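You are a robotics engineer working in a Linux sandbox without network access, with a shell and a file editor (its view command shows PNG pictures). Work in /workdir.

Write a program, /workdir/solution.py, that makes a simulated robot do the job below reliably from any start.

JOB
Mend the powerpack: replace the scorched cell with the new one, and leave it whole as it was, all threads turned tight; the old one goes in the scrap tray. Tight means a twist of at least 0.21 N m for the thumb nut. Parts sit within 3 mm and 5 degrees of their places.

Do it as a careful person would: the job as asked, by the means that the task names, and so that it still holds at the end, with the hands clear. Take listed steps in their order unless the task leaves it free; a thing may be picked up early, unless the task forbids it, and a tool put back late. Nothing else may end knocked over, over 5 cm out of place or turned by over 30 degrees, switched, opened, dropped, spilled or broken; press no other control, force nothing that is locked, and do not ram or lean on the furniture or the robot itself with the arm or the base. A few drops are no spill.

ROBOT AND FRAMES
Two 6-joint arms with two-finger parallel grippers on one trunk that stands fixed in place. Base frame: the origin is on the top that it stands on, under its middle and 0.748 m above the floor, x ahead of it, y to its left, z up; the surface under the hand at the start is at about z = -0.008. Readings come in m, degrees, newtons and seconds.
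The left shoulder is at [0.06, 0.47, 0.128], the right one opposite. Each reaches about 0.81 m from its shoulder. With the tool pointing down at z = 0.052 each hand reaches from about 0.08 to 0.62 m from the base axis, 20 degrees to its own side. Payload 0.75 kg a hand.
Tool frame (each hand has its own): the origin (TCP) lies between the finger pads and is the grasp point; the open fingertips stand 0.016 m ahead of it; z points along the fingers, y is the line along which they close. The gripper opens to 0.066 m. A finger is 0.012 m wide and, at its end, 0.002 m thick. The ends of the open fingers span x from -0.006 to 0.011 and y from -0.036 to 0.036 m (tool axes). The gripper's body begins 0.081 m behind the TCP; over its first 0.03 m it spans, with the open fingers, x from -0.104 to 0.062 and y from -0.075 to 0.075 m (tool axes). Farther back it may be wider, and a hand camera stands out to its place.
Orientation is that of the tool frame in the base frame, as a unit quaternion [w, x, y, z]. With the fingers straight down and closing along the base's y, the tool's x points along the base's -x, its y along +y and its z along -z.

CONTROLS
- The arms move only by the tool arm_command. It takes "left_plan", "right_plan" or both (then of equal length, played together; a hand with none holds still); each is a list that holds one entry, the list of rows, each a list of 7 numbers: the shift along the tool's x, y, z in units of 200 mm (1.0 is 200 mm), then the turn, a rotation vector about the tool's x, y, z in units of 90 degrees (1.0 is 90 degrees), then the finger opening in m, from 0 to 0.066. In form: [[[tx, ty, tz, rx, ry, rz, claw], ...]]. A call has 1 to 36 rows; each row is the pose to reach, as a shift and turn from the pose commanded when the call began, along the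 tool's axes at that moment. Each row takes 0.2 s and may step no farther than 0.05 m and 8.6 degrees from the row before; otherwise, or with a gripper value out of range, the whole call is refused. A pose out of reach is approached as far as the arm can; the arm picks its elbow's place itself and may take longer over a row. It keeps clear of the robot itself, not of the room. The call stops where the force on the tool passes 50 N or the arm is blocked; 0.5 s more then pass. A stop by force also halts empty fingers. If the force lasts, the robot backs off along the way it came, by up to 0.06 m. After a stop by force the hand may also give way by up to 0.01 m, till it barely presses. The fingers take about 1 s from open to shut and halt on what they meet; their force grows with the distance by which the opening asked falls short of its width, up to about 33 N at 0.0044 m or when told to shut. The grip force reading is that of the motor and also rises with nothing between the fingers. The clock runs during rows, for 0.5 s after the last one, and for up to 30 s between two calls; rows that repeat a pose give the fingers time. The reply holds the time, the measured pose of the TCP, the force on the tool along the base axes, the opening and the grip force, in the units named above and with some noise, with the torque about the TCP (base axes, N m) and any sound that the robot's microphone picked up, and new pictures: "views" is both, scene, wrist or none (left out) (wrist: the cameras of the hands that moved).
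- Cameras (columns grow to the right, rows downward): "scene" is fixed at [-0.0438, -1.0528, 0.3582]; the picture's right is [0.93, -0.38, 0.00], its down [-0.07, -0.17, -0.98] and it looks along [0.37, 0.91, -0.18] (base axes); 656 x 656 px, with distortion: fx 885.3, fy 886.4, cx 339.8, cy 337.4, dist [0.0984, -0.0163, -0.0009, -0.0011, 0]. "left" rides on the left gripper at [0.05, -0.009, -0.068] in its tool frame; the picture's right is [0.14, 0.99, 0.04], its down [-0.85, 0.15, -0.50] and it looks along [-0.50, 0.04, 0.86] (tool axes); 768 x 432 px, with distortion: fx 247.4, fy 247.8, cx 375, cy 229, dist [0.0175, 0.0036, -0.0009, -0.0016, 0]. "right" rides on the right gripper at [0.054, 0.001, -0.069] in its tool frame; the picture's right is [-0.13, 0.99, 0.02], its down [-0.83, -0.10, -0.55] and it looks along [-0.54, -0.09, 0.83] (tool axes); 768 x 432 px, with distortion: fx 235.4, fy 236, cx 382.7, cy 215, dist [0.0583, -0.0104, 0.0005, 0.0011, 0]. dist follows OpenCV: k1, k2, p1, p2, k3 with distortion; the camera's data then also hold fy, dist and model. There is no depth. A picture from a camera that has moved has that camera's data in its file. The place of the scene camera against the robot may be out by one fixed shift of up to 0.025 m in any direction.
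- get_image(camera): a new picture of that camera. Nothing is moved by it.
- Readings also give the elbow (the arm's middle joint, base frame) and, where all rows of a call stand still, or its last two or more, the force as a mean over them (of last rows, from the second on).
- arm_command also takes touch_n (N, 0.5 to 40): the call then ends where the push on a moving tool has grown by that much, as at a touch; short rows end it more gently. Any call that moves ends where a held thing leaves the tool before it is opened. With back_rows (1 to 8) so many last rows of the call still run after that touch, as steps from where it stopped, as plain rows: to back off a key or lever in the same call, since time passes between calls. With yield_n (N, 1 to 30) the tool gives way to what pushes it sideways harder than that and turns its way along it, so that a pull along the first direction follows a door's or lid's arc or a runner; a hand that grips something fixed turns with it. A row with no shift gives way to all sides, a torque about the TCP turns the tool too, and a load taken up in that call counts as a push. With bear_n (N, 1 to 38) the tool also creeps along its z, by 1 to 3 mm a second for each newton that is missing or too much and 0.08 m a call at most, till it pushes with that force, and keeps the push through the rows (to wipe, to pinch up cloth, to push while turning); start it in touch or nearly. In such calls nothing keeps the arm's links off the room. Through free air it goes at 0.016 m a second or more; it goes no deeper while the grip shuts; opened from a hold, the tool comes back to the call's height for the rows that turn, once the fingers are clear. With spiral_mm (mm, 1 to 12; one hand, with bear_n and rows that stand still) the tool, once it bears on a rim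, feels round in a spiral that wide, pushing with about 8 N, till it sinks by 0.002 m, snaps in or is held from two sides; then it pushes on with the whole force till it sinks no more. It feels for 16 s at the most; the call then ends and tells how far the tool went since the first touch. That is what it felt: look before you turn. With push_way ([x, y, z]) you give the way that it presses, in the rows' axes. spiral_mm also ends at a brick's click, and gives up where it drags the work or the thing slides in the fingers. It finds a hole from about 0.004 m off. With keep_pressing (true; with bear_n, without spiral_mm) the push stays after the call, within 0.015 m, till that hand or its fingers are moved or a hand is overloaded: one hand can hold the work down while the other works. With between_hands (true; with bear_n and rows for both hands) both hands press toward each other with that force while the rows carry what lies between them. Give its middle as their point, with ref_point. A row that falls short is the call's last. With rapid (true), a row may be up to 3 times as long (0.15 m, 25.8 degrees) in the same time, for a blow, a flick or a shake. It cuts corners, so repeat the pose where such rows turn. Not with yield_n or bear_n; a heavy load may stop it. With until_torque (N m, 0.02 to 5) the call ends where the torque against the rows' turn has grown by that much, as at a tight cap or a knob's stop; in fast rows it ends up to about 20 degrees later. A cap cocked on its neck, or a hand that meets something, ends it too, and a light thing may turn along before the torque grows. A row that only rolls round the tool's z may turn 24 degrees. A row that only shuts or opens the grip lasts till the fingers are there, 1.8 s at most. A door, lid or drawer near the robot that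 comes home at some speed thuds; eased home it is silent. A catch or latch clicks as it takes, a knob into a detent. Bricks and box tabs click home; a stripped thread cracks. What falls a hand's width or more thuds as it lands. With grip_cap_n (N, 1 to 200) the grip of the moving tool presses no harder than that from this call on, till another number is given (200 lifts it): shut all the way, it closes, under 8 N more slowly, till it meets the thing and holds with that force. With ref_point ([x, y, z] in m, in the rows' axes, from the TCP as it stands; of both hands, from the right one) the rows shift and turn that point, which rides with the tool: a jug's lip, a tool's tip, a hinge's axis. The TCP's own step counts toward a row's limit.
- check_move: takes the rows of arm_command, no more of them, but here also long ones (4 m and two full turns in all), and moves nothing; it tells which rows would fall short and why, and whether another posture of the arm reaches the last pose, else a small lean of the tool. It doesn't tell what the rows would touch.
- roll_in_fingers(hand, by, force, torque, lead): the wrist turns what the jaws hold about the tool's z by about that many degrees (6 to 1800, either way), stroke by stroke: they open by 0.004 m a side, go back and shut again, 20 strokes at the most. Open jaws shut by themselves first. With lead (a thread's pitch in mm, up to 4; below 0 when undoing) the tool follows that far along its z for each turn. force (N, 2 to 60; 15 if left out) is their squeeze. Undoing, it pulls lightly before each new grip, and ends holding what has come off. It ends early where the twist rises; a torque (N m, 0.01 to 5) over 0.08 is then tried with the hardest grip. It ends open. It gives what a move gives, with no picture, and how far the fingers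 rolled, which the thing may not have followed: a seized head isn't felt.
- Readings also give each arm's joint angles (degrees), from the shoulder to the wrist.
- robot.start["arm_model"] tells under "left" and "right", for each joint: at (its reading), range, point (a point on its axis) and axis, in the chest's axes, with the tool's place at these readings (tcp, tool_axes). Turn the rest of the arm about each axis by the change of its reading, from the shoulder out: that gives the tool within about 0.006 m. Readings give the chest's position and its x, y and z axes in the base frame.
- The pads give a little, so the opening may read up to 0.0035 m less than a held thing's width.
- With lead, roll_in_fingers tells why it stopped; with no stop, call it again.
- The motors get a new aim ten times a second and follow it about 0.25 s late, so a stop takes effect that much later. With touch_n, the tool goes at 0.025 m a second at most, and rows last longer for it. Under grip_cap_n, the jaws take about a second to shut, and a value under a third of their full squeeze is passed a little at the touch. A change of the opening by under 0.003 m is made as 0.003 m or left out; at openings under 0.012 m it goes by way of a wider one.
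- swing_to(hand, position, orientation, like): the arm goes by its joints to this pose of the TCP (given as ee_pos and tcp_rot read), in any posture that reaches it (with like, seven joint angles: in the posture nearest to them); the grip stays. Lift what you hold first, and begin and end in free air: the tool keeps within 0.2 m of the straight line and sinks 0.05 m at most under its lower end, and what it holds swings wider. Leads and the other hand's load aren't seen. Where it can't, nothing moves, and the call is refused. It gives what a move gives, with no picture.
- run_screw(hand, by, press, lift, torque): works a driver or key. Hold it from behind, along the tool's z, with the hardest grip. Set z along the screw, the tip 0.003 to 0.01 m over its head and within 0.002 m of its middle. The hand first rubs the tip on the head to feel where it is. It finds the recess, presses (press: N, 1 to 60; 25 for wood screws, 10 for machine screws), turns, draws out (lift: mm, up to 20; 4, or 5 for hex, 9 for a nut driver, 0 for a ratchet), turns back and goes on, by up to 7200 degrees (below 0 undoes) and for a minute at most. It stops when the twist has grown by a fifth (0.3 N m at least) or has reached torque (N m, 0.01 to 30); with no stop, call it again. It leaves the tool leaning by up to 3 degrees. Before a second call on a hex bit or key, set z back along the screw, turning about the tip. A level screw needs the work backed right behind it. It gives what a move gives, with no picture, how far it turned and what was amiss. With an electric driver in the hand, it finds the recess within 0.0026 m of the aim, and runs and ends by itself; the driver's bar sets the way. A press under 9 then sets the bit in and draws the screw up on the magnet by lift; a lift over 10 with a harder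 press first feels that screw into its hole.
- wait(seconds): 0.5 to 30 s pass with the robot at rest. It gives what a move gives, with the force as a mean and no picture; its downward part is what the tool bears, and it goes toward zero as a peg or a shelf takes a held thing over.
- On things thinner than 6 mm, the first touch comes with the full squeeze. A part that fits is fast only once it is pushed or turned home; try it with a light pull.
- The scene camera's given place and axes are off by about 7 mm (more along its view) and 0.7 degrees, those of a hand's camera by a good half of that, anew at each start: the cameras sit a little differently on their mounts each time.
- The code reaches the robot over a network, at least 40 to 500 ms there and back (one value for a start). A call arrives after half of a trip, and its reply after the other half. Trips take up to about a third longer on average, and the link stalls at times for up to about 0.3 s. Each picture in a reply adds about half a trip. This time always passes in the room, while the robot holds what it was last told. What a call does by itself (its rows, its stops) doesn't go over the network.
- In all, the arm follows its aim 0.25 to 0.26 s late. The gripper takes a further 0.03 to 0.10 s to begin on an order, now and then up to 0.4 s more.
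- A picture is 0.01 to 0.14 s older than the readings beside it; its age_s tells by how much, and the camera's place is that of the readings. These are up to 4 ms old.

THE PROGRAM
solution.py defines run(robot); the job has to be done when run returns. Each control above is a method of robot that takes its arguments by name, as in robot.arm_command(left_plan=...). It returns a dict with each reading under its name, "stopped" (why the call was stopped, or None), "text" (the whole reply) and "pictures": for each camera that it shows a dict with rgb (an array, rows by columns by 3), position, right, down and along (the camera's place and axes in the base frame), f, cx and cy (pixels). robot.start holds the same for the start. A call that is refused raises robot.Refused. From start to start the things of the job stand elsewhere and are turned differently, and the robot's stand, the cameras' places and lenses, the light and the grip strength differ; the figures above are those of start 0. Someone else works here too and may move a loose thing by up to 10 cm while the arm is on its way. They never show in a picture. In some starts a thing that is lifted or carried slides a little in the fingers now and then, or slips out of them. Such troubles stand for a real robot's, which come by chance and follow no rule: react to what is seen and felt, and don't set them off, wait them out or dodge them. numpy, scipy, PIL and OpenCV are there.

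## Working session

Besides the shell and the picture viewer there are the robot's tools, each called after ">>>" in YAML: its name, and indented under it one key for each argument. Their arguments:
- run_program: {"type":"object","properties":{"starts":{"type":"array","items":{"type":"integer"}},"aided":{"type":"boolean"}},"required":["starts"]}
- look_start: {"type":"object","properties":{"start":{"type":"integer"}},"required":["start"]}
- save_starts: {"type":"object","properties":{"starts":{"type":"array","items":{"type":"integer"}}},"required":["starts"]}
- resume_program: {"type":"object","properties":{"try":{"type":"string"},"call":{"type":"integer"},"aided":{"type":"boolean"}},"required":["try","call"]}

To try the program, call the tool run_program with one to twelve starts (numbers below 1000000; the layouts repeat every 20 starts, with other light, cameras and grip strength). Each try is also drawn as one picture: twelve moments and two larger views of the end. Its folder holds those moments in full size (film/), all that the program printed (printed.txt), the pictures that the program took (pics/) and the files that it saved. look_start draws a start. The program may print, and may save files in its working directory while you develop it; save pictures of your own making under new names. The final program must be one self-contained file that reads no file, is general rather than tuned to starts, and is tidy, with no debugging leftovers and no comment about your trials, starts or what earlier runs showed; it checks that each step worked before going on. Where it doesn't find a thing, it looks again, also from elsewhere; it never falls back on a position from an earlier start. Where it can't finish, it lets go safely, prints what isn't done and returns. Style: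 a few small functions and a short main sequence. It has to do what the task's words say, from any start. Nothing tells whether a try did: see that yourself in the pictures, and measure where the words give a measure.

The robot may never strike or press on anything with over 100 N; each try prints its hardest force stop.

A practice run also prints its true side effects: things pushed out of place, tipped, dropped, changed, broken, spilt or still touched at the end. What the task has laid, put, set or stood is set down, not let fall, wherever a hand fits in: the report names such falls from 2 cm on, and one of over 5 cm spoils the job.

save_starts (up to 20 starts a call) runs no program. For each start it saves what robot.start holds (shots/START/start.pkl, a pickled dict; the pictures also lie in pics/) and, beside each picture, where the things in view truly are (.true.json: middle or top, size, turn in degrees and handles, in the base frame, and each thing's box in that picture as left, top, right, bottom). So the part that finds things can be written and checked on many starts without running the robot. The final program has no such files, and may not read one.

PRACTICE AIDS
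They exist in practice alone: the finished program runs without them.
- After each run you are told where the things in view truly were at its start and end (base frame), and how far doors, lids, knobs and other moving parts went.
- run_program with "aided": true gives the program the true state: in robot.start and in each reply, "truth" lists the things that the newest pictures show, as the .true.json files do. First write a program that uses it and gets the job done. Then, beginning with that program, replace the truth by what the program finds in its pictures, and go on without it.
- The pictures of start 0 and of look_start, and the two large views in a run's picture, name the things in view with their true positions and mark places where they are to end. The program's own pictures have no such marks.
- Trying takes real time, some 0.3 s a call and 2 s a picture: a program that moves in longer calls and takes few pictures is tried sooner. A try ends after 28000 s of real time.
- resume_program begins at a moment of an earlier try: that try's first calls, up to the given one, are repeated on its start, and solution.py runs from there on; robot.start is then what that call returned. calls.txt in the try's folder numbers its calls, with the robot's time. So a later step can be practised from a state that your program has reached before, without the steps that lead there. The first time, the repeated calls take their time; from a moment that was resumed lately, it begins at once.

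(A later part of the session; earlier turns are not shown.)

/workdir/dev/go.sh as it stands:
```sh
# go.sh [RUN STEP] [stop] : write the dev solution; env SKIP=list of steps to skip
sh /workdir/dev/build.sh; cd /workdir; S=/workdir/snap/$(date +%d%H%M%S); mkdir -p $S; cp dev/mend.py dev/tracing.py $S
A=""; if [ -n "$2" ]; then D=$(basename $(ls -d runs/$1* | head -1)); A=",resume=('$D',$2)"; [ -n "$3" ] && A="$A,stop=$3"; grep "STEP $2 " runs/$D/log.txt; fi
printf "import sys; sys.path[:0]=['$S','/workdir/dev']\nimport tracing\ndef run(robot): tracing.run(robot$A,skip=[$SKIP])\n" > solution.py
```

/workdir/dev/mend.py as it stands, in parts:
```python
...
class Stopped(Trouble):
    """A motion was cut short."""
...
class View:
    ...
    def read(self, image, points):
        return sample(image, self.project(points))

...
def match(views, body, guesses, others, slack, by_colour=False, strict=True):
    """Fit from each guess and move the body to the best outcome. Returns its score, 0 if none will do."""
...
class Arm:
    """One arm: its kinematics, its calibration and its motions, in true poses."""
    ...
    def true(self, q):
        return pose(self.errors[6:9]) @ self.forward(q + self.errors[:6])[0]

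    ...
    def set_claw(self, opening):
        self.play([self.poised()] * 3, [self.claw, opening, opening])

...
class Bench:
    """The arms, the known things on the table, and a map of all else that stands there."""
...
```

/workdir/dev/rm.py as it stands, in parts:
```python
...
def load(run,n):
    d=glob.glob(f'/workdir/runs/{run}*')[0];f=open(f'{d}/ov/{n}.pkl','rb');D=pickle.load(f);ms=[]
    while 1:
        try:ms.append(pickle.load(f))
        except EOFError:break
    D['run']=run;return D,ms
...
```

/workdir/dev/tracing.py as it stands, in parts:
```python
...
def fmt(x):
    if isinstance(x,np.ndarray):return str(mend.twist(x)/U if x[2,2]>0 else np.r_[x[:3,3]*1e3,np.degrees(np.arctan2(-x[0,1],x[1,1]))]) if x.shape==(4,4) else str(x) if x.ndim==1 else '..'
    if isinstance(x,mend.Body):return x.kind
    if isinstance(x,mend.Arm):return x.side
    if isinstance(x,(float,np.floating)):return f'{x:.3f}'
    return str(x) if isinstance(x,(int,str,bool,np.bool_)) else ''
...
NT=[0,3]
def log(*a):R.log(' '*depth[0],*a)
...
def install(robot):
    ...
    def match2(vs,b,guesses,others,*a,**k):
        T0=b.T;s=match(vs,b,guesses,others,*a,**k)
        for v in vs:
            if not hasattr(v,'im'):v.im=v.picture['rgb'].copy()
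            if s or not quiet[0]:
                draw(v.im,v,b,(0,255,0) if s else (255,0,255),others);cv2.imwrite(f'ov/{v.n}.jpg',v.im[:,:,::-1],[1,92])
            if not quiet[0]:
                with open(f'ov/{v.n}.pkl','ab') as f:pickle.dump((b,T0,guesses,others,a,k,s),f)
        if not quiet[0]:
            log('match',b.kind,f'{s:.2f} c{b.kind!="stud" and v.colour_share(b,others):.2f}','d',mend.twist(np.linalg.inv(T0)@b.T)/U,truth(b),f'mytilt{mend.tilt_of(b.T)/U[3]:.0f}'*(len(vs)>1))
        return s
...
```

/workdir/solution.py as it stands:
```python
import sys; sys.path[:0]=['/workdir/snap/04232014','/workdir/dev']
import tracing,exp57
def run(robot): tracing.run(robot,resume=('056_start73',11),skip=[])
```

```bash
cd /workdir/dev; cat exp56.py; cat rec.py; cat lg.sh; cat sheet.py big.py c.py
```

```text
import tracing,mend,numpy as np
from tracing import log
ins=tracing.install
def install(robot):
    R=ins(robot)
    def peek(tag,a):
        v=a.look();ts=[t for t in R.truth_now if 'nut' in t['name']];b=[t for t in R.truth_now if 'base' in t['name']]
        if not ts or not b:return
        t=min(ts,key=lambda t:np.linalg.norm(t['centre'][:2]-a.hand[:2,3]))
        log('PEEK',tag,'nut',np.array(t['centre'])*1e3,'inhand',mend.carry(np.linalg.inv(a.hand),t['centre'])*1e3,'base',np.array(b[0]['centre'])*1e3,{k:x for k,x in b[0].items() if 'turn' in k or 'yaw' in k},tracing.fmt(a.hand))
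    on=[0];ti=mend.tighten;rg=mend.regrip;st=mend.stroke
    def tighten(a,n):
        on[0]=1;peek('begin',a)
        try:ti(a,n)
        finally:on[0]=0
        peek('end',a)
    def regrip(a,w):
        if on[0]:peek('pre',a)
        rg(a,w)
        if on[0]:peek('post',a)
    def stroke(a,n,t,h,force=0.0):
        if on[0] and force:peek('before force',a)
        r=st(a,n,t,h,force)
        if on[0] and force:peek('force',a)
        return r
    mend.tighten,mend.regrip,mend.stroke=tighten,regrip,stroke
    return R
tracing.install=install
"""dev only: records calls and replies"""
import pickle, numpy as np, time
np.set_printoptions(precision=2,suppress=True,linewidth=200)
class Rec:
    def __init__(s,robot):
        s.r=robot;s.start=robot.start;s.Refused=robot.Refused;s.n=0;s.npic=0;s.f=open('calls.pkl','wb');s.truth={};s.logf=open('log.txt','w');s.last=robot.start;s.t=0;s.truth_now=[]
    def log(s,*a):
        print(f'[{s.n} p{s.npic}]',*a,file=s.logf,flush=True)
    def __getattr__(s,name):
        def call(**k):
            s.n+=1
            try: r=getattr(s.r,name)(**k)
            except s.Refused as e:
                s.log('REFUSED',name,e);raise
            if r.get('pictures'):s.npic+=1;s.truth_now=r.get('truth') or []
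            s.last=r;s.t=r.get('time_s',s.t)
            pickle.dump((s.n,s.npic,name,k,{a:b for a,b in r.items() if a!='pictures'}),s.f);s.f.flush()
            extra=[l for l in r['text'].split('\n') if not l.startswith(('left_','right_','chest','time_s','left joints','right joints','taken','head'))]
            extra=[l for l in extra if not l.startswith("stops so far")]
            if r.get("stopped") or (extra and name!='check_move'):s.log(name,'STOP' if r.get('stopped') else '',' | '.join(extra) or r.get('stopped'))
            return r
        return call
# lg.sh RUN [from step] [to step]
sh /workdir/dev/log.sh $1 ${4:-140} | awk -v a=${2:-1} -v b=${3:-99} '/=== STEP/{s=$5} s>=a&&s<=b' | grep -v "> l[oia]\|> set_down\|> grasp\|> enter"
import sys,glob,cv2,numpy as np
ims=[]
for a in sys.argv[1:]:
    r,ns=a.split(':');d=glob.glob(f'/workdir/runs/{r}*')[0]
    for n in ns.split(','):
        im=cv2.imread(f'{d}/ov/{n}.jpg')
        if im is None:
            import pickle;im=cv2.imdecode(pickle.load(open(f'{d}/ov/{n}.pkl','rb'))['png'],1)[:,:,::-1].copy()
        im=cv2.resize(im,(512,288),interpolation=cv2.INTER_AREA);cv2.putText(im,n,(5,20),0,.6,(0,255,255),2);ims.append(im)
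while len(ims)%3:ims.append(ims[0]*0)
cv2.imwrite('/tmp/a.png',np.vstack([np.hstack(ims[i:i+3]) for i in range(0,len(ims),3)]))
# big.py RUN:n[:half] ... : enlarged crops round the last matched body with its outline
from rm import *
def big(v,b,half=60,k=5,others=(),extra=()):
    c=v.project(b.world(b.filling().mean(0))).round().astype(int);x0,y0=c-half
    im=cv2.warpAffine(v.picture['rgb'],np.array([[k,0,-k*x0],[0,k,-k*y0]],float),(2*half*k,2*half*k),flags=cv2.INTER_CUBIC)
    im=(255*(im/255.)**.7).astype('uint8')
    for b,col in zip([b,*extra],[(0,255,0),(255,0,255),(255,255,0)]):
        p,_=b.outline(v.eye,3/v.focal[0]);p=b.world(p);p=p[v.shows(p,[b,*others])]
        for x,y in v.project(p):cv2.circle(im,(int((x-x0)*k),int((y-y0)*k)),1,col,-1)
    return im
if __name__=='__main__':
    ims=[]
    for a in sys.argv[1:]:
        r,n,h=(a.split(':')+['55'])[:3];D,ms=load(r,n);ims.append(big(mkview(D),ms[0][0],int(h),max(1,round(260/int(h))),extra=[m[0] for m in ms[1:]]))
    montage(ims,min(3,len(ims)),480)
import sys,pickle,glob,numpy as np
np.set_printoptions(precision=3,suppress=True,linewidth=200)
f=open(glob.glob(f'/workdir/runs/{sys.argv[1]}*/calls.pkl')[0],'rb');a,b=map(int,sys.argv[2:4]);s=(sys.argv+['left'])[4]
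while 1:
    try:n,p,name,k,r=pickle.load(f)
    except EOFError:break
    if a<=n<=b and name!='get_image':
        pl=k.get(s+'_plan',[[[]]])[0]
        print(n,name[:3],len(pl),np.array(pl[-1]),r['time_s'],r[s+'_ee_pos'],r[s+'_joint angles'],'F',r[s+'_wrist_force'],r[s+'_wrist_torque'],r[s+'_finger_gap'])
```

```bash
cd /workdir/dev; cat > chaos.py <<'E'
"""dev only: open the fingers now and then while carrying, to practise the recovery"""
import tracing,mend,numpy as np,os
from tracing import log
ins=tracing.install
P={'nut':.3,'cell':.35,'old cell':.25,'handle':.35,'hood':.15,'board':.0,'pad':.1,'bar':.1}
def install(robot):
    R=ins(robot);rng=np.random.default_rng(int(os.getcwd().split('start')[-1]));tracing.NT[1]=5
    sw=mend.Bench.swing;pl=mend.Arm.play;on=[0];count={}
    def swing(B,a,g):
        on[0]=bool(a.load) and rng.random()<P[a.load.kind] and count.get(a.load.kind,0)<1+(a.load.kind=='nut') and sum(count.values())<4
        try:sw(B,a,g)
        finally:on[0]=0
    def play(a,aims,claws=None,**k):
        if not on[0]:return pl(a,aims,claws,**k)
        on[0]=0;n=rng.integers(1,len(aims));aims=aims[:n+3];count[a.load.kind]=count.get(a.load.kind,0)+1
        log('CHAOS',a.load.kind,tracing.fmt(a.true(aims[n])))
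        pl(a,aims,[0]*n+[a.gap+.014]*(len(aims)-n));pl(a,aims[-1:]*3);a.set_claw(0)
        raise mend.Stopped('practice drop')
    mend.Bench.swing,mend.Arm.play=swing,play
    return R
tracing.install=install
E
python - <<'E'
s=open('tracing.py').read()
s=s.replace("T0=b.T;s=match(vs,b,guesses,others,*a,**k)\n","T0=b.T;s=match(vs,b,guesses,others,*a,**k)\n        if k.get('strict') is False:return s\n")
open('tracing.py','w').write(s)
E
cd ..; sh dev/go.sh; sed -i 's/^import tracing/import tracing,chaos/' solution.py; cat solution.py; df -h /workdir | tail -1
```

```text
import sys; sys.path[:0]=['/workdir/snap/04235027','/workdir/dev']
import tracing,chaos
def run(robot): tracing.run(robot,skip=[])
/dev/vda        252G   10G   72G  13% /
```

>>> run_program:
  starts: [84,87,95,96,90,93,99,80]
  aided: true

```text
start 84: the program ran to its end; ended at 1733 s after 646 calls; force stops 0; side effects: none; picture: runs/059_start84/film.png
truly, at the start (base frame, m): powerpack base middle [0.278, 0.263, 0.057], turned -46.0 degrees; cell middle [0.297, 0.119, 0.025], turned 135.0 degrees; pack hood middle [0.278, 0.263, 0.051], turned -46.0 degrees; carrying handle middle [0.278, 0.263, 0.117], turned -46.0 degrees; thumb nut middle [0.218, 0.325, 0.117], turned 148.0 degrees; thumb nut middle [0.338, 0.2, 0.116], turned -46.0 degrees; pack scrap top [0.229, -0.027, -0.003], turned 1.0 degrees
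truly, at the end (base frame, m): powerpack base middle [0.279, 0.264, 0.057], turned -46.0 degrees; pack hood middle [0.278, 0.265, 0.051], turned -46.0 degrees; carrying handle middle [0.279, 0.264, 0.117], turned -46.0 degrees; thumb nut middle [0.218, 0.326, 0.116], turned -56.0 degrees; thumb nut middle [0.339, 0.203, 0.116], turned 135.0 degrees; scorched cell middle [0.232, -0.033, 0.029], turned -79.0 degrees; pack scrap top [0.229, -0.027, -0.003], turned 1.0 degrees

start 87: the program ran to its end; ended at 787 s after 238 calls; force stops 0; side effects: none; picture: runs/059_start87/film.png
truly, at the start (base frame, m): powerpack base middle [0.162, 0.022, 0.061], turned -114.0 degrees; cell middle [0.318, 0.108, 0.029], turned -150.0 degrees; pack hood middle [0.162, 0.022, 0.056], turned -114.0 degrees; carrying handle middle [0.162, 0.022, 0.122], turned -114.0 degrees; thumb nut middle [0.198, 0.101, 0.123], turned -108.0 degrees; thumb nut middle [0.126, -0.058, 0.122], turned 68.0 degrees; pack scrap top [0.324, -0.158, 0.001], turned -97.0 degrees; scrap tray middle [0.324, -0.158, 0.011], turned -97.0 degrees; leaflet middle [0.501, 0.13, 0.122], turned -101.0 degrees; mug middle [-0.049, -0.189, 0.044], turned -112.0 degrees
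truly, at the end (base frame, m): powerpack base middle [0.162, 0.041, 0.061], turned -114.0 degrees; cell middle [0.318, 0.108, 0.029], turned -150.0 degrees; pack hood middle [0.162, 0.042, 0.056], turned -114.0 degrees; carrying handle middle [0.232, 0.592, 0.014], turned 52.0 degrees; thumb nut middle [0.48, 0.498, 0.005], turned 66.0 degrees; thumb nut middle [0.419, 0.498, 0.005], turned -114.0 degrees; pack scrap top [0.324, -0.158, 0.001], turned -97.0 degrees; scrap tray middle [0.324, -0.158, 0.011], turned -97.0 degrees
take off handle: practice drop
take off handle: there is no room for the hand
take off handle: there is no room for the hand
take off handle: there is no room for the hand
take off handle: there is no room for the hand
take off handle: there is no room for the hand
dev abort

start 95: the program ran to its end; ended at 2502 s after 904 calls; force stops 0; side effects: none; picture: runs/059_start95/film.png
truly, at the start (base frame, m): powerpack base middle [0.297, 0.04, 0.059], turned -110.0 degrees; cell middle [0.099, -0.273, 0.028], turned -74.0 degrees; pack hood middle [0.297, 0.04, 0.053], turned -110.0 degrees; carrying handle middle [0.297, 0.04, 0.117], turned -110.0 degrees; thumb nut middle [0.325, 0.12, 0.119], turned -79.0 degrees; thumb nut middle [0.268, -0.04, 0.118], turned 139.0 degrees; pack scrap top [0.156, 0.11, 0.0], turned -100.0 degrees; leaflet middle [0.53, 0.097, 0.134], turned -89.0 degrees; scrap tray middle [0.156, 0.11, 0.01], turned -100.0 degrees
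truly, at the end (base frame, m): powerpack base middle [0.295, 0.04, 0.059], turned -110.0 degrees; pack hood middle [0.295, 0.041, 0.053], turned -110.0 degrees; carrying handle middle [0.294, 0.04, 0.117], turned -110.0 degrees; thumb nut middle [0.323, 0.119, 0.117], turned -90.0 degrees; thumb nut middle [0.266, -0.04, 0.117], turned -66.0 degrees; scorched cell middle [0.158, 0.111, 0.031], turned -80.0 degrees; pack scrap top [0.156, 0.11, 0.0], turned -100.0 degrees
take off handle: practice drop
put on nut: practice drop
put on nut: practice drop

start 96: the program ran to its end; ended at 1088 s after 337 calls; force stops 0; side effects: pack base is still touched; picture: runs/059_start96/film.png
truly, at the start (base frame, m): powerpack base middle [0.328, 0.003, 0.057], turned -135.0 degrees; cell middle [0.157, -0.241, 0.025], turned -138.0 degrees; pack hood middle [0.328, 0.003, 0.052], turned -135.0 degrees; carrying handle middle [0.328, 0.003, 0.119], turned -135.0 degrees; thumb nut middle [0.391, 0.066, 0.12], turned 166.0 degrees; thumb nut middle [0.265, -0.06, 0.12], turned -171.0 degrees; pack scrap top [0.388, -0.176, -0.005], turned -103.0 degrees; scrap tray middle [0.388, -0.176, 0.006], turned -103.0 degrees; leaflet middle [0.605, -0.048, 0.118], turned -93.0 degrees; mug middle [0.006, -0.263, 0.039], turned -175.0 degrees
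truly, at the end (base frame, m): powerpack base middle [0.291, 0.039, 0.057], turned -149.0 degrees; cell middle [0.345, 0.071, 0.035], turned -149.0 degrees; cell middle [0.324, 0.058, 0.035], turned -149.0 degrees; cell middle [0.302, 0.045, 0.035], turned -149.0 degrees; cell middle [0.28, 0.032, 0.035], turned -149.0 degrees; cell middle [0.258, 0.019, 0.035], turned -149.0 degrees; cell middle [0.157, -0.241, 0.025], turned -138.0 degrees; contact bar middle [0.272, 0.105, -0.004], turned -147.0 degrees; spacer pad middle [0.262, 0.272, -0.003], turned 0.0 degrees; charging board middle [0.423, 0.212, -0.002], turned 0.0 degrees; pack hood middle [0.42, 0.342, 0.042], turned 0.0 degrees; carrying handle middle [0.42, 0.413, 0.009], turned 0.0 degrees; thumb nut middle [0.362, 0.472, 0.0], turned 156.0 degrees; thumb nut middle [0.421, 0.482, 0.0], turned -114.0 degrees; scorched cell middle [0.237, 0.006, 0.035], turned -149.0 degrees; pack scrap top [0.388, -0.176, -0.005], turned -103.0 degrees
take off bar: practice drop
take off bar: the fingers do not get round the bar
take off bar: the fingers do not get round the bar
take off bar: the fingers do not get round the bar
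take off bar: the fingers do not get round the bar
take off bar: the fingers do not get round the bar
dev abort

start 90: the program ran to its end; ended at 2440 s after 723 calls; force stops 0; side effects: none; picture: runs/059_start90/film.png
truly, at the start (base frame, m): powerpack base middle [0.252, 0.075, 0.067], turned -140.0 degrees; cell middle [0.209, -0.116, 0.032], turned 169.0 degrees; pack hood middle [0.252, 0.075, 0.061], turned -140.0 degrees; carrying handle middle [0.252, 0.075, 0.132], turned -140.0 degrees; thumb nut middle [0.324, 0.136, 0.132], turned -140.0 degrees; thumb nut middle [0.179, 0.014, 0.132], turned -140.0 degrees; pack scrap top [0.22, -0.213, 0.001], turned -92.0 degrees; leaflet middle [0.468, 0.008, 0.125], turned -97.0 degrees; scrap tray middle [0.22, -0.213, 0.012], turned -92.0 degrees
truly, at the end (base frame, m): powerpack base middle [0.251, 0.074, 0.067], turned -124.0 degrees; charging board middle [0.251, 0.073, 0.104], turned -124.0 degrees; pack hood middle [0.25, 0.074, 0.061], turned -124.0 degrees; scorched cell middle [0.221, -0.187, 0.011], turned 156.0 degrees; pack scrap top [0.22, -0.213, 0.001], turned -92.0 degrees; leaflet middle [0.468, 0.008, 0.125], turned -97.0 degrees; scrap tray middle [0.22, -0.213, 0.012], turned -92.0 degrees
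scrap old cell: practice drop
put on handle: practice drop
put on handle: the handle is not to be seen
put on handle: there is no room for the hand
put on handle: there is no room for the hand
put on handle: there is no room for the hand
put on handle: there is no room for the hand
dev abort

start 93: the program ran to its end; ended at 1046 s after 319 calls; force stops 0; side effects: pack pad is still touched; picture: runs/059_start93/film.png
truly, at the start (base frame, m): powerpack base middle [0.128, 0.121, 0.053], turned -102.0 degrees; cell middle [0.145, -0.073, 0.022], turned 95.0 degrees; pack hood middle [0.128, 0.121, 0.048], turned -102.0 degrees; carrying handle middle [0.128, 0.121, 0.111], turned -102.0 degrees; thumb nut middle [0.145, 0.203, 0.11], turned -102.0 degrees; thumb nut middle [0.111, 0.04, 0.11], turned -102.0 degrees; pack scrap top [0.412, -0.201, -0.005], turned -74.0 degrees; leaflet middle [0.456, 0.143, 0.123], turned -94.0 degrees; scrap tray middle [0.412, -0.201, 0.006], turned -74.0 degrees
truly, at the end (base frame, m): powerpack base middle [0.127, 0.121, 0.053], turned -102.0 degrees; cell middle [0.139, 0.179, 0.032], turned -102.0 degrees; cell middle [0.134, 0.156, 0.032], turned -102.0 degrees; cell middle [0.12, 0.087, 0.032], turned -102.0 degrees; cell middle [0.145, -0.073, 0.022], turned 95.0 degrees; contact bar middle [0.127, 0.122, 0.066], turned -102.0 degrees; spacer pad middle [0.196, 0.085, -0.004], turned -90.0 degrees; charging board middle [0.506, 0.509, -0.002], turned -88.0 degrees; pack hood middle [0.239, 0.3, 0.038], turned -1.0 degrees; carrying handle middle [0.336, 0.43, 0.008], turned 0.0 degrees; scorched cell middle [0.115, 0.063, 0.032], turned -102.0 degrees; pack scrap top [0.412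, -0.201, -0.005], turned -74.0 degrees; leaflet middle [0.456, 0.143, 0.123], turned -94.0 degrees; mug middle [0.042, -0.241, 0.039], turned -113.0 degrees; scrap tray middle [0.412, -0.201, 0.006], turned -74.0 degrees
take off pad: practice drop
take off pad: the pad has moved
take off pad: the pad has moved
take off pad: the pad has moved
take off pad: the pad has moved
take off pad: the pad has moved
dev abort

start 99: the program ran to its end; ended at 1730 s after 682 calls; force stops 0; side effects: none; picture: runs/059_start99/film.png
truly, at the start (base frame, m): powerpack base middle [0.405, 0.089, 0.063], turned -130.0 degrees; cell middle [0.295, 0.086, 0.032], turned 145.0 degrees; pack hood middle [0.405, 0.089, 0.058], turned -130.0 degrees; carrying handle middle [0.405, 0.089, 0.123], turned -130.0 degrees; thumb nut middle [0.46, 0.155, 0.125], turned -138.0 degrees; thumb nut middle [0.35, 0.022, 0.124], turned 157.0 degrees; pack scrap top [0.403, -0.188, 0.004], turned -65.0 degrees; scrap tray middle [0.403, -0.188, 0.015], turned -65.0 degrees; leaflet middle [0.624, -0.061, 0.14], turned -94.0 degrees; mug middle [0.095, -0.23, 0.047], turned 149.0 degrees
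truly, at the end (base frame, m): powerpack base middle [0.403, 0.089, 0.063], turned -129.0 degrees; pack hood middle [0.403, 0.088, 0.058], turned -129.0 degrees; carrying handle middle [0.403, 0.089, 0.123], turned -129.0 degrees; thumb nut middle [0.458, 0.156, 0.123], turned -69.0 degrees; thumb nut middle [0.349, 0.022, 0.123], turned -137.0 degrees; scorched cell middle [0.405, -0.185, 0.036], turned 97.0 degrees; pack scrap top [0.403, -0.188, 0.004], turned -65.0 degrees; mug middle [0.095, -0.23, 0.047], turned 149.0 degrees; scrap tray middle [0.403, -0.188, 0.015], turned -65.0 degrees

start 80: the program ran to its end; ended at 645 s after 180 calls; force stops 0; side effects: none; picture: runs/059_start80/film.png
truly, at the start (base frame, m): powerpack base middle [0.36, 0.121, 0.056], turned -78.0 degrees; cell middle [0.404, -0.053, 0.024], turned 66.0 degrees; pack hood middle [0.36, 0.121, 0.051], turned -78.0 degrees; carrying handle middle [0.36, 0.121, 0.118], turned -78.0 degrees; thumb nut middle [0.341, 0.207, 0.117], turned -78.0 degrees; thumb nut middle [0.379, 0.035, 0.117], turned -78.0 degrees; pack scrap top [0.503, -0.176, -0.005], turned -84.0 degrees; mug middle [0.134, -0.137, 0.039], turned 141.0 degrees; leaflet middle [0.62, 0.21, 0.118], turned -72.0 degrees; scrap tray middle [0.503, -0.176, 0.006], turned -84.0 degrees
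truly, at the end (base frame, m): powerpack base middle [0.339, 0.142, 0.056], turned -77.0 degrees; cell middle [0.404, -0.053, 0.024], turned 66.0 degrees; pack hood middle [0.339, 0.142, 0.051], turned -77.0 degrees; carrying handle middle [0.339, 0.142, 0.118], turned -77.0 degrees; thumb nut middle [0.567, 0.648, 0.005], turned -43.0 degrees; thumb nut middle [0.413, 0.494, 0.0], turned 67.0 degrees; pack scrap top [0.503, -0.176, -0.005], turned -84.0 degrees; leaflet middle [0.62, 0.21, 0.118], turned -72.0 degrees
take off nut: practice drop
take off nut: there is no room for the hand
take off nut: there is no room for the hand
take off nut: there is no room for the hand
take off nut: there is no room for the hand
take off nut: there is no room for the hand
dev abort
```

```bash
cd /workdir; python dev/sum.py 059 | cut -c1-220; for s in 87 96 93 80; do echo "== $s"; awk '/CHAOS/{f=1} f' runs/059_start$s/log.txt | grep -v "settle" | cut -c1-170 | tr -s ' ' | head -22; done
```

```text
## 059_start80
[64 p29] 1 bring_pack_into_reach t168 LOW{'pack': 0.59}
[78 p32] 2 take_off nut t238 tq 0.1
[116 p36] 3 take_off nut t380 LOW{'nut': 0.0} tq 0.04 [152 p39] practice drop [180 p51] there is no room for the hand [180 p51] there is no room for the hand [180 p51] there is no room for the hand [180 p51] there is no 
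[180 p51]  END t645 cpu211
## 059_start84
[83 p32] 2 take_off nut t251 tq 0.16
[122 p36] 3 take_off nut t397 tq 0.1
[253 p60] 9 scrap_old_cell t787 LOW{'pack': 0.61, 'old cell': 0.5}
[280 p69] 10 fit_new_cell t855 LOW{'pack': 0.61}
[357 p89] 13 put_on board t1044 LOW{'board': 0.53}
[411 p103] 15 put_on handle t1180 x2.2..2.4 z5.0..5.1 p-0.3..0.2
[436 p110] 16 put_on nut t1240 tq 0.11 0.18 0.3 0.4 free-832 max0.13
[534 p118] 17 put_on nut t1462 tq 0.09 0.14 0.29 0.41 free-821 max0.1
[646 p129]  END t1733 cpu281
## 059_start87
[81 p32] 2 take_off nut t226 tq 0.07
[121 p36] 3 take_off nut t363 tq 0.05
[163 p40] 4 take_off handle t508 LOW{'handle': 0.0} x2.2..3.3 z7.3..11.2 p-0.4..-0.3 [178 p43] practice drop [230 p60] there is no room for the hand [232 p61] there is no room for the hand [234 p62] there is no room for 
[238 p64]  END t787 cpu258
## 059_start90
[64 p29] 1 bring_pack_into_reach t173 LOW{'pack': 0.61}
[78 p32] 2 take_off nut t241 tq 0.08
[116 p36] 3 take_off nut t384 tq 0.13
[251 p60] 9 scrap_old_cell t816 LOW{'old cell': 0.0} [294 p70] practice drop seek1
[304 p74] 10 fit_new_cell t974 LOW{'pack': 0.53, 'cell': 0.48}
[384 p91] 12 put_on pad t1228 pecks4 wig0
[428 p101] 13 put_on board t1340 LOW{'board': 0.51} pecks3 wig0
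[496 p117] 15 put_on handle t1514 LOW{'handle': 0.0} x2.4..3.4 z7.8..12.4 p-0.5..0.0 [516 p122] practice drop [576 p147] the handle is not to be seen [716 p187] there is no room for the hand [719 p188] there is no room f
[723 p190]  END t2440 cpu552
## 059_start93
[66 p30] 2 take_off nut t188 tq 0.1
[105 p34] 3 take_off nut t322 tq 0.12
[203 p50] 7 take_off pad t621 [221 p53] practice drop [240 p59] the pad has moved [260 p65] the pad has moved [281 p71] the pad has moved [300 p77] the pad has moved [319 p83] the pad has moved seek5
[319 p83]  END t1046 cpu309
## 059_start95
[77 p32] 2 take_off nut t220 tq 0.08 x1.1..1.2 z4.9..5.1 p0.2..0.2
[115 p36] 3 take_off nut t352 tq 0.05
[155 p40] 4 take_off handle t492 LOW{'handle': 0.0} x3.2..4.0 z5.1..12.3 p-0.2..0.9 [173 p43] practice drop seek3
[376 p96] 9 scrap_old_cell t1236 LOW{'old cell': 0.52}
[508 p129] 13 put_on board t1570 LOW{'board': 0.47}
[563 p143] 15 put_on handle t1705 LOW{'handle': 0.53}
[588 p150] 16 put_on nut t1766 tq 0.05 0.08 0.31 0.37 free-993 max0.11
[695 p158] 17 put_on nut t1985 tq 0.04 0.1 0.23 0.38 free-999 max0.09 [719 p162] practice drop [749 p172] practice drop seek2
[904 p190]  END t2502 cpu470
## 059_start96
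[64 p29] 1 bring_pack_into_reach t156 LOW{'pack': 0.58}
[78 p32] 2 take_off nut t223 tq 0.05
[117 p36] 3 take_off nut t356 tq 0.06
[229 p56] 8 take_off bar t684 [244 p59] practice drop [260 p64] the fingers do not get round the bar [276 p69] the fingers do not get round the bar [296 p74] the fingers do not get round the bar [317 p79] the fingers do 
[337 p84]  END t1088 cpu288
## 059_start99
[64 p29] 1 bring_pack_into_reach t157 LOW{'pack': 0.61}
[80 p32] 2 take_off nut t226 tq 0.02
[118 p36] 3 take_off nut t358 tq 0.02
[373 p93] 13 put_on board t1061 pecks3 wig0
[461 p116] 16 put_on nut t1262 tq 0.03 0.1 0.22 0.36 free-932 max0.1
[557 p124] 17 put_on nut t1456 tq 0.06 0.18 0.33 0.39 free-938 max0.1
[682 p135]  END t1730 cpu276
== 87
[175 p43] CHAOS handle [358.2 431.3 216.4 -1.6]
[178 p43] set_claw gap 0.0
[178 p43] TROUBLE in lay practice drop
[178 p43] SAID take off handle: practice drop
[179 p43] spot [420. 430. -1.3 0. 0. 0. ]
[179 p43] > locate left handle t549
[179 p43] > seek handle t549
[186 p46] match handle 0.00 c0.60 d [ 0. 0. -0. -0. 0. 0.] err[ 4.9 -2.8 -1.2] tilt90 mytilt0
[186 p46] match handle 0.00 c0.70 d [ 0. -0. 0. -0. -0. 0.] err[-54.9 10.4 -1.1] tilt90 mytilt11
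[192 p49] match handle 0.00 c0.56 d [ 0. -0. -0. 0. 0. -0.] err[ 51.7 -17.6 -0.7] tilt90 mytilt0
[192 p49] match handle 0.38 c0.36 d [-0. -0.1 0. -0. 0. -0.1] err[ 1.9 -8. 0.3] tilt90 mytilt90
[199 p52] match handle 0.00 c0.43 d [-0. 0. -0. -0. 0. -0.] err[ 0.4 -14.7 -5.6] tilt90 mytilt1
[199 p52] match handle 0.39 c0.42 d [-0. 0. 0. 0. 0. 0.] err[ 1.6 -7. 2.6] tilt90 mytilt91
[199 p52] > grasp left handle [ 3. -12. 27.9 -0. ] t633
[201 p53] match handle 0.37 c0.43 d [ 1. -0.2 0. 0.2 -0.1 0.1] err[ 2.5 -7.1 2.1] tilt90 
[207 p53] dip [ 1.1 0.3 -0.1 -0.4 -0.2 0.3] lag0.17
[208 p53] set_claw gap 0.0108
[208 p53] > lift left t670
[209 p53] check_load x3.3 z11.2 pitch-0.4
[209 p53] > lay_aside left t672
[209 p53] spot [320. 520. 4.3 -27. -7.2 29.4]
[209 p53] > lay left [320. 520. 4.3 -27. -7.2 29.4] t672
== 96
[241 p59] CHAOS bar [ 253.6 77.9 223.1 -101.1]
[242 p59] arm_command heard: thud
[244 p59] set_claw gap 0.0
[244 p59] TROUBLE in lay practice drop
[244 p59] SAID take off bar: practice drop
[245 p59] spot [180. 200. -8. 0. 0. 0.]
[245 p59] > locate left bar t724
[245 p59] > seek bar t724
[252 p62] match bar 0.71 c1.00 d [ 0. 0. -0. 0. 0. -0.] err[-2.9 -1.5 0.5] tilt180 mytilt0
[252 p62] match bar 0.71 c1.00 d [ 0. 0. -0. 0. 0. 0.] err[-2.9 -1.5 0.4] tilt180 mytilt0
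[255 p63] match bar 0.71 c1.00 d [ 0.1 0.4 0.1 -0. -0.1 0. ] err[-2.8 -1.9 -0. ] tilt180 
[255 p63] > grasp left bar [-66.7 0. 17.2 -0. ] t768
[257 p64] match bar 0.74 c1.00 d [ 0. -0. -0. -0.1 -0. -0. ] err[-2.3 -1.1 0.3] tilt180 
[260 p64] dip [ 2.1 -1.8 9.3 -1.1 -0.5 -0.1] lag1.53
[260 p64] TROUBLE in grasp the fingers do not get round the bar
[260 p64] SAID take off bar: the fingers do not get round the bar
[260 p64] spot [180. 200. -8. 0. 0. 0.]
[260 p64] > locate left bar t782
[260 p64] > seek bar t782
[267 p67] match bar 0.73 c1.00 d [-0. 0. -0. 0. -0. -0.] err[-2.9 -1.5 -0.2] tilt180 mytilt0
[267 p67] match bar 0.73 c1.00 d [-0. -0. -0. -0. -0. -0.] err[-2.9 -1.5 -0.2] tilt180 mytilt0
[270 p68] match bar 0.71 c1.00 d [ 0.1 0.1 0.2 -0. -0.1 0. ] err[-3. -1.6 0. ] tilt180 
== 93
[218 p53] CHAOS pad [172. 117.9 193.8 -52.9]
[221 p53] set_claw gap 0.0
[221 p53] TROUBLE in lay practice drop
[221 p53] SAID take off pad: practice drop
[222 p53] spot [260. 150. -4.8 0. 0. 60. ]
[222 p53] > locate left pad t670
[222 p53] > seek pad t670
[229 p56] match pad 0.81 c1.00 d [ 0. 0. -0. 0.1 0. 0. ] err[3.3 0.1 3. ] tilt0 mytilt1
[229 p56] match pad 0.82 c1.00 d [-0. 0. 0. 0. -0. 0.] err[3.3 0.1 3. ] tilt0 mytilt1
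[231 p57] match pad 0.97 c1.00 d [-0.2 -0.3 1. 0. 0. 0. ] err[3. 0.2 4.2] tilt0 
[231 p57] > grasp left pad [ 62.2 -0. 18. 180. ] t716
[234 p58] match pad 0.98 c1.00 d [ 0. -0. 0. -0. -0. 0.] err[ 3.4 -0.1 3.4] tilt0 
[238 p58] dip [-0.4 -1.7 0.8 -0.3 -0. 0.1] lag-0.18
[239 p58] set_claw gap 0.033
[240 p59] match pad 0.78 c0.99 d [-0.5 -0. 0. 0. -0. -0. ] err[ 2.5 -35.8 3.7] tilt0 
[240 p59] TROUBLE in grasp the pad has moved
[240 p59] SAID take off pad: the pad has moved
[241 p59] spot [260. 150. -4.8 0. 0. 60. ]
[241 p59] > locate left pad t741
[241 p59] > seek pad t741
[249 p62] match pad 0.84 c1.00 d [ 0. 0. -0. 0.1 -0. -0. ] err[2.4 0.3 3.6] tilt0 mytilt0
[249 p62] match pad 0.84 c1.00 d [-0. -0. -0. -0. -0. 0.] err[2.4 0.3 3.6] tilt0 mytilt1
== 80
[149 p39] CHAOS nut [407.9 487.2 203.4 0.1]
[150 p39] arm_command heard: thud
[152 p39] set_claw gap 0.0
[152 p39] TROUBLE in lay practice drop
[152 p39] SAID take off nut: practice drop
[153 p39] spot [480. 490. -6.3 0. 0. 0. ]
[153 p39] > locate left nut t520
[153 p39] > seek nut t520
[160 p42] match nut 0.00 c0.00 d [0. 0. 0. 0. 0. 0.] err[52.8 -2.6 1.7] tilt0 mytilt0
[160 p42] match nut 0.00 c0.00 d [ 0. 0. 0. 0. -0. 0.] err[ 73.7 -139.7 3.3] tilt0 mytilt62
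[167 p45] match nut 0.00 c0.00 d [ 0. 0. 0. -0. 0. 0.] err[ 109.2 -230.6 4.5] tilt0 mytilt0
[167 p45] match nut 0.00 c0.00 d [ 0. -0. 0. -0. -0. -0.] err[ 15.2 -89. 109.7] tilt0 mytilt110
[174 p48] match nut 0.00 c1.00 d [ 0. 0. 0. -0. 0. -0.] err[ 76. -137.8 1.8] tilt0 mytilt0
[174 p48] match nut 0.00 c1.00 d [-0. -0. 0. -0. 0. 0.] err[ 80.1 -132.5 -5.8] tilt0 mytilt27
[180 p51] match nut 0.39 c0.80 d [ 0. 0. 0.1 0. -0. -0.3] err[ 9.9 -4.8 11.8] tilt90 mytilt0
[180 p51] match nut 0.56 c0.85 d [-0. 0. -0. 0. 0. -0.1] err[ 9. -5.8 9.1] tilt90 mytilt88
[180 p51] TROUBLE in seek there is no room for the hand
[180 p51] SAID take off nut: there is no room for the hand
[180 p51] spot [480. 490. -6.3 0. 0. 0. ]
[180 p51] > locate left nut t645
[180 p51] > seek nut t645
[180 p51] TROUBLE in seek there is no room for the hand
```

```bash
cd /workdir; for s in 87 90 95; do echo "== $s"; awk '/CHAOS handle/{f=1} /STEP/{f=0} f' runs/059_start$s/log.txt | grep -v "settle\|> l[oi]\|TROUB\|handle 0.00.*mytilt[01]$" | sed 's/ d \[[^]]*\]//' | cut -c1-150 | tr -s ' ' | head -64 | tail -n +$([ $s = 87 ] && echo 16 || echo 1); done; cd dev; python sheet.py 059_start87:52,54,57,60 059_start90:125,150,187 059_start96:63,64 059_start93:59 059_start80:51,50
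```

```text
== 87
[209 p53] > lay left [320. 520. 4.3 -27. -7.2 29.4] t672
[210 p53] check_load x3.3 z11.2 pitch-0.4
[211 p53] > set_down left [320. 520. 4.3 -27. -7.2 29.4] 0.012 t679
[212 p53] dip [-0.6 -0.4 -0.7 0.7 0.6 -0.3] lag0.78
[213 p53] dip [-1. 0.1 3.1 1.3 1.2 -0.4] lag1.77
[215 p53] slide [ 1.2 -0.4 -1.3 -0.5 0. 0.4] lag-0.13
[215 p53] > seek handle t690
[216 p53] arm_command heard: thud
[222 p56] match handle 0.67 c0.93 err[ 4. -5. 0.1] tilt0 mytilt0
[222 p56] match handle 0.67 c0.93 err[ 4. -5. -0.] tilt0 mytilt1
[228 p59] match handle 0.66 c0.95 err[ 4.1 -5.6 -0.1] tilt0 mytilt1
[228 p59] match handle 0.66 c0.95 err[ 4.1 -5.6 -0.1] tilt0 mytilt1
[230 p60] match handle 0.63 c0.97 err[ 4.8 -5.8 1.8] tilt0 
[230 p60] SAID take off handle: there is no room for the hand
[230 p60] spot [420. 430. -1.3 0. 0. 0. ]
[232 p61] match handle 0.63 c0.97 err[ 4.6 -5.7 0.5] tilt0 
[232 p61] SAID take off handle: there is no room for the hand
[232 p61] spot [420. 430. -1.3 0. 0. 0. ]
[234 p62] match handle 0.62 c0.95 err[ 4.7 -5.8 1.1] tilt0 
[234 p62] SAID take off handle: there is no room for the hand
[234 p62] spot [420. 430. -1.3 0. 0. 0. ]
[236 p63] match handle 0.62 c0.97 err[ 4.8 -6.1 1.6] tilt0 
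[236 p63] SAID take off handle: there is no room for the hand
[236 p63] spot [420. 430. -1.3 0. 0. 0. ]
[238 p64] match handle 0.63 c0.94 err[ 4.4 -5.5 1.1] tilt0 
[238 p64] SAID take off handle: there is no room for the hand
[238 p64] END t787 cpu258
== 90
[513 p122] CHAOS handle [369.9 520.2 232. 30.1]
[514 p122] arm_command heard: thud
[516 p122] set_claw gap 0.0
[516 p122] SAID put on handle: practice drop
[520 p123] match pack 0.94 c1.00 err[-4.8 -1.9 -0.5] tilt0 
[520 p123] > seek handle t1579
[526 p126] match handle 0.00 c0.80 err[-15.5 9.8 -2.5] tilt90 mytilt83
[532 p129] match handle 0.00 c0.39 err[171.9 93.9 -7.2] tilt90 mytilt24
[539 p132] match handle 0.35 c0.67 err[-196.3 -56.7 1.9] tilt90 mytilt28
[547 p135] match handle 0.00 c0.72 err[-208.9 -55.7 -4.6] tilt90 mytilt10
[555 p138] match handle 0.00 c0.92 err[-409.3 -159.1 -0.1] tilt90 mytilt30
[562 p141] match handle 0.32 c0.48 err[-207.9 -49.6 -3. ] tilt90 mytilt12
[569 p144] match handle 0.00 c1.00 err[-207.3 -50. -3.2] tilt90 mytilt6
[576 p147] match handle 0.00 c0.43 err[-205. -49.3 -4.9] tilt90 mytilt23
[576 p147] SAID put on handle: the handle is not to be seen
[578 p148] match pack 0.92 c1.00 err[-4.9 -1.6 -0.4] tilt0 
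[578 p148] > seek handle t1860
[585 p151] match handle 0.00 c0.76 err[-206.4 -54.1 -6.9] tilt90 mytilt13
[591 p154] match handle 0.35 c0.60 err[-211.3 -59.1 -0.5] tilt90 mytilt0
[591 p154] match handle 0.41 c0.14 err[-302.6 25.3 6. ] tilt90 mytilt25
[597 p157] match handle 0.23 c0.67 err[-313. 37.6 -14.1] tilt90 mytilt31
[605 p160] match handle 0.34 c0.33 err[-1. -5.8 0.9] tilt90 mytilt0
[605 p160] match handle 0.54 c0.29 err[-0.4 0.3 -1.7] tilt90 mytilt90
[612 p163] match handle 0.44 c0.40 err[-1.5 -1.5 1.2] tilt90 mytilt90
[612 p163] > grasp left handle [ -3. 12. 30.2 116.6] t1993
[615 p164] match handle 0.45 c0.53 err[-1. -1.2 0.8] tilt90 
[623 p164] dip [ 0.3 -0.4 0.4 0.4 -0.1 0.5] lag0.23
[624 p164] set_claw gap 0.0119
[625 p164] check_load x3.0 z12.4 pitch-0.5
[625 p164] > lay_aside left t2047
[625 p164] spot [480. 350. 3.3 27.7 -7.4 -29.4]
[625 p164] > lay left [480. 350. 3.3 27.7 -7.4 -29.4] t2047
[627 p164] check_load x3.0 z12.4 pitch-0.5
[628 p164] > set_down left [480. 350. 3.3 27.7 -7.4 -29.4] 0.012 t2065
[629 p164] dip [-0.2 -0.1 -0.5 -0.6 0.1 0.2] lag0.85
[631 p164] slide [ 0.6 -0.8 -0.7 0.3 -0.6 -0.2] lag-0.10
[631 p164] > seek handle t2073
[632 p164] arm_command heard: thud
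[640 p167] match handle 0.00 c0.48 err[-30.8 44.7 -12.3] tilt90 mytilt93
[647 p170] match handle 0.28 c0.26 err[-5.8 -4.6 -7.1] tilt90 mytilt0
[647 p170] match handle 0.42 c0.41 err[-3.1 -2.2 0.2] tilt90 mytilt90
[654 p173] match handle 0.44 c0.37 err[-2.6 -2.1 -0. ] tilt90 mytilt89
[654 p173] > grasp left handle [ 3. 12. 30.2 -0. ] t2179
[656 p174] match handle 0.49 c0.63 err[-4.2 -0.8 1.5] tilt90 
[664 p174] dip [-0. -0.3 -0.7 0.3 0.1 0.1] lag-0.23
[665 p174] set_claw gap 0.0119
[666 p174] check_load x3.2 z11.5 pitch0.0
[666 p174] > lay_aside left t2225
[666 p174] spot [340. 390. 3.2 27.9 0. 0. ]
[666 p174] > lay left [340. 390. 3.2 27.9 0. 0. ] t2225
[667 p174] check_load x3.2 z11.5 pitch0.0
[668 p174] > set_down left [340. 390. 3.2 27.9 0. 0. ] 0.012 t2233
[669 p174] dip [ 1.4 -0.1 0.2 -0.9 0.3 0.5] lag0.74
[670 p174] dip [ 1.4 0. 3.8 -1.7 0.5 0.7] lag1.89
[672 p174] slide [ 2.2 0.1 -0.9 0.1 -0.3 0.1] lag-0.16
[672 p174] > seek handle t2245
[679 p177] match handle 0.46 c0.43 err[-2.3 -1.1 0.2] tilt90 mytilt91
[679 p177] > grasp left handle [ 3. -12. 30.2 -0. ] t2267
[682 p178] match handle 0.37 c0.50 err[-3.1 0.4 2.8] tilt90 
[690 p178] dip [ 0.1 0.2 -0.4 0.5 0.1 0. ] lag-0.02
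[691 p178] set_claw gap 0.0119
[692 p178] check_load x3.4 z11.8 pitch-0.2
[692 p178] > lay_aside left t2318
[692 p178] spot [320. 520. 3.2 -27.3 -7.3 29.4]
== 95
[170 p43] CHAOS handle [313.4 330.5 208.2 -44.9]
[171 p43] arm_command heard: thud
[173 p43] set_claw gap 0.0
[173 p43] SAID take off handle: practice drop
[174 p43] spot [420. 430. -1. 0. 0. 0.]
[174 p43] > seek handle t540
[181 p46] match handle 0.00 c0.05 err[245.9 25.7 9.1] tilt90 mytilt26
[189 p49] match handle 0.00 c0.90 err[-131.3 156.2 3. ] tilt90 mytilt14
[197 p52] match handle 0.00 c0.95 err[-137. 143.6 -3.1] tilt90 mytilt4
[204 p55] match handle 0.31 c0.66 err[-2.5 -2.4 -5.4] tilt90 mytilt1
[204 p55] match handle 0.56 c0.66 err[ 0.1 -0.2 1. ] tilt90 mytilt90
[211 p58] match handle 0.49 c0.55 err[ 0.1 -0.8 1.8] tilt90 mytilt89
[211 p58] > grasp left handle [ 3. 12. 27. -0.] t695
[213 p59] match handle 0.54 c0.62 err[ 0.5 -1.2 2.3] tilt90 
[218 p59] dip [ 0.4 0.3 -0.4 -0. -0.6 -0.1] lag0.17
[219 p59] set_claw gap 0.0105
[220 p59] check_load x3.2 z11.7 pitch-0.1
[220 p59] > lay_aside left t735
[220 p59] spot [340. 400. 5.2 32.5 0. 0. ]
[220 p59] > lay left [340. 400. 5.2 32.5 0. 0. ] t735
[221 p59] check_load x3.2 z11.7 pitch-0.1
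[222 p59] > set_down left [340. 400. 5.2 32.5 0. 0. ] 0.012 t742
[223 p59] dip [-0.7 0.4 -1.6 -0.6 0.2 0.2] lag0.56
[224 p59] dip [-0.7 -0.1 2. -1. 0.6 0.3] lag1.64
[226 p59] slide [-1. 1.5 -0.4 0.3 -0.4 -0.3] lag0.18
[226 p59] > seek handle t753
[233 p62] match handle 0.00 c0.38 err[ 1.4 7.9 -5.3] tilt90 mytilt12
[240 p65] match handle 0.23 c0.29 err[ -0.2 7.8 -10.4] tilt90 mytilt18
[247 p68] match handle 0.26 c0.21 err[-0.2 -3.7 -7. ] tilt90 mytilt1
[247 p68] match handle 0.46 c0.36 err[ 0.1 -0.5 0.7] tilt90 mytilt90
[254 p71] match handle 0.45 c0.46 err[-0. -0.7 1.9] tilt90 mytilt89
[254 p71] > grasp left handle [ 3. 12. 27. -0.] t884
[256 p72] match handle 0.48 c0.61 err[-0.2 -0.8 2.7] tilt90 
[260 p72] dip [ 0.2 -0.6 0.3 -0.3 -0.5 0.4] lag0.28
[261 p72] set_claw gap 0.0105
[262 p72] check_load x3.2 z12.3 pitch0.4
[262 p72] > lay_aside left t917
[262 p72] spot [340. 390. 4.5 28.3 0. 0. ]
[262 p72] > lay left [340. 390. 4.5 28.3 0. 0. ] t917
[263 p72] check_load x3.2 z12.3 pitch0.4
[264 p72] > set_down left [340. 390. 4.5 28.3 0. 0. ] 0.012 t924
[265 p72] dip [-1. 0.2 -2.5 -0.1 0. -0.1] lag0.69
[266 p72] dip [-1. 0.2 1.1 -0.9 0.4 0.2] lag1.19
[268 p72] slide [ 0. 1.5 -0.2 0.4 -0.3 0.1] lag0.33
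[268 p72] > seek handle t935
[275 p75] match handle 0.69 c0.85 err[-0.6 -0.3 1.5] tilt0 mytilt0
[275 p75] match handle 0.69 c0.85 err[-0.6 -0.3 1.5] tilt0 mytilt0
[277 p76] match handle 0.70 c0.89 err[-1.3 0.1 3. ] tilt0 
[277 p76] > grasp left handle [ 3. 0. 30.2 -0. ] t977
[279 p77] match handle 0.80 c0.84 err[ 0.6 -0.5 0.7] tilt0 
[284 p77] dip [ 0.1 -0.1 0.2 0.2 -0.4 0.2] lag0.36
[285 p77] set_claw gap 0.0218
[286 p78] match handle 0.66 c0.87 err[-0.2 -0.1 2. ] tilt0 
[288 p79] match handle 0.63 c0.97 err[ 0.7 -0.8 1.2] tilt9 
[288 p79] check_load x3.9 z7.8 pitch0.1
[288 p79] > lay left [420. 430. -1. 0. 0. 0.] t1001
[290 p80] match handle 0.68 c0.87 err[-0. 0.2 1.1] tilt6 
[290 p80] check_load x4.0 z8.1 pitch-0.2
[291 p80] > set_down left [420. 430. -1. 0. 0. 0.] 0.012 t1005
[292 p80] dip [ 1.5 0. -1.4 -0.1 -0.2 0. ] lag1.10
```

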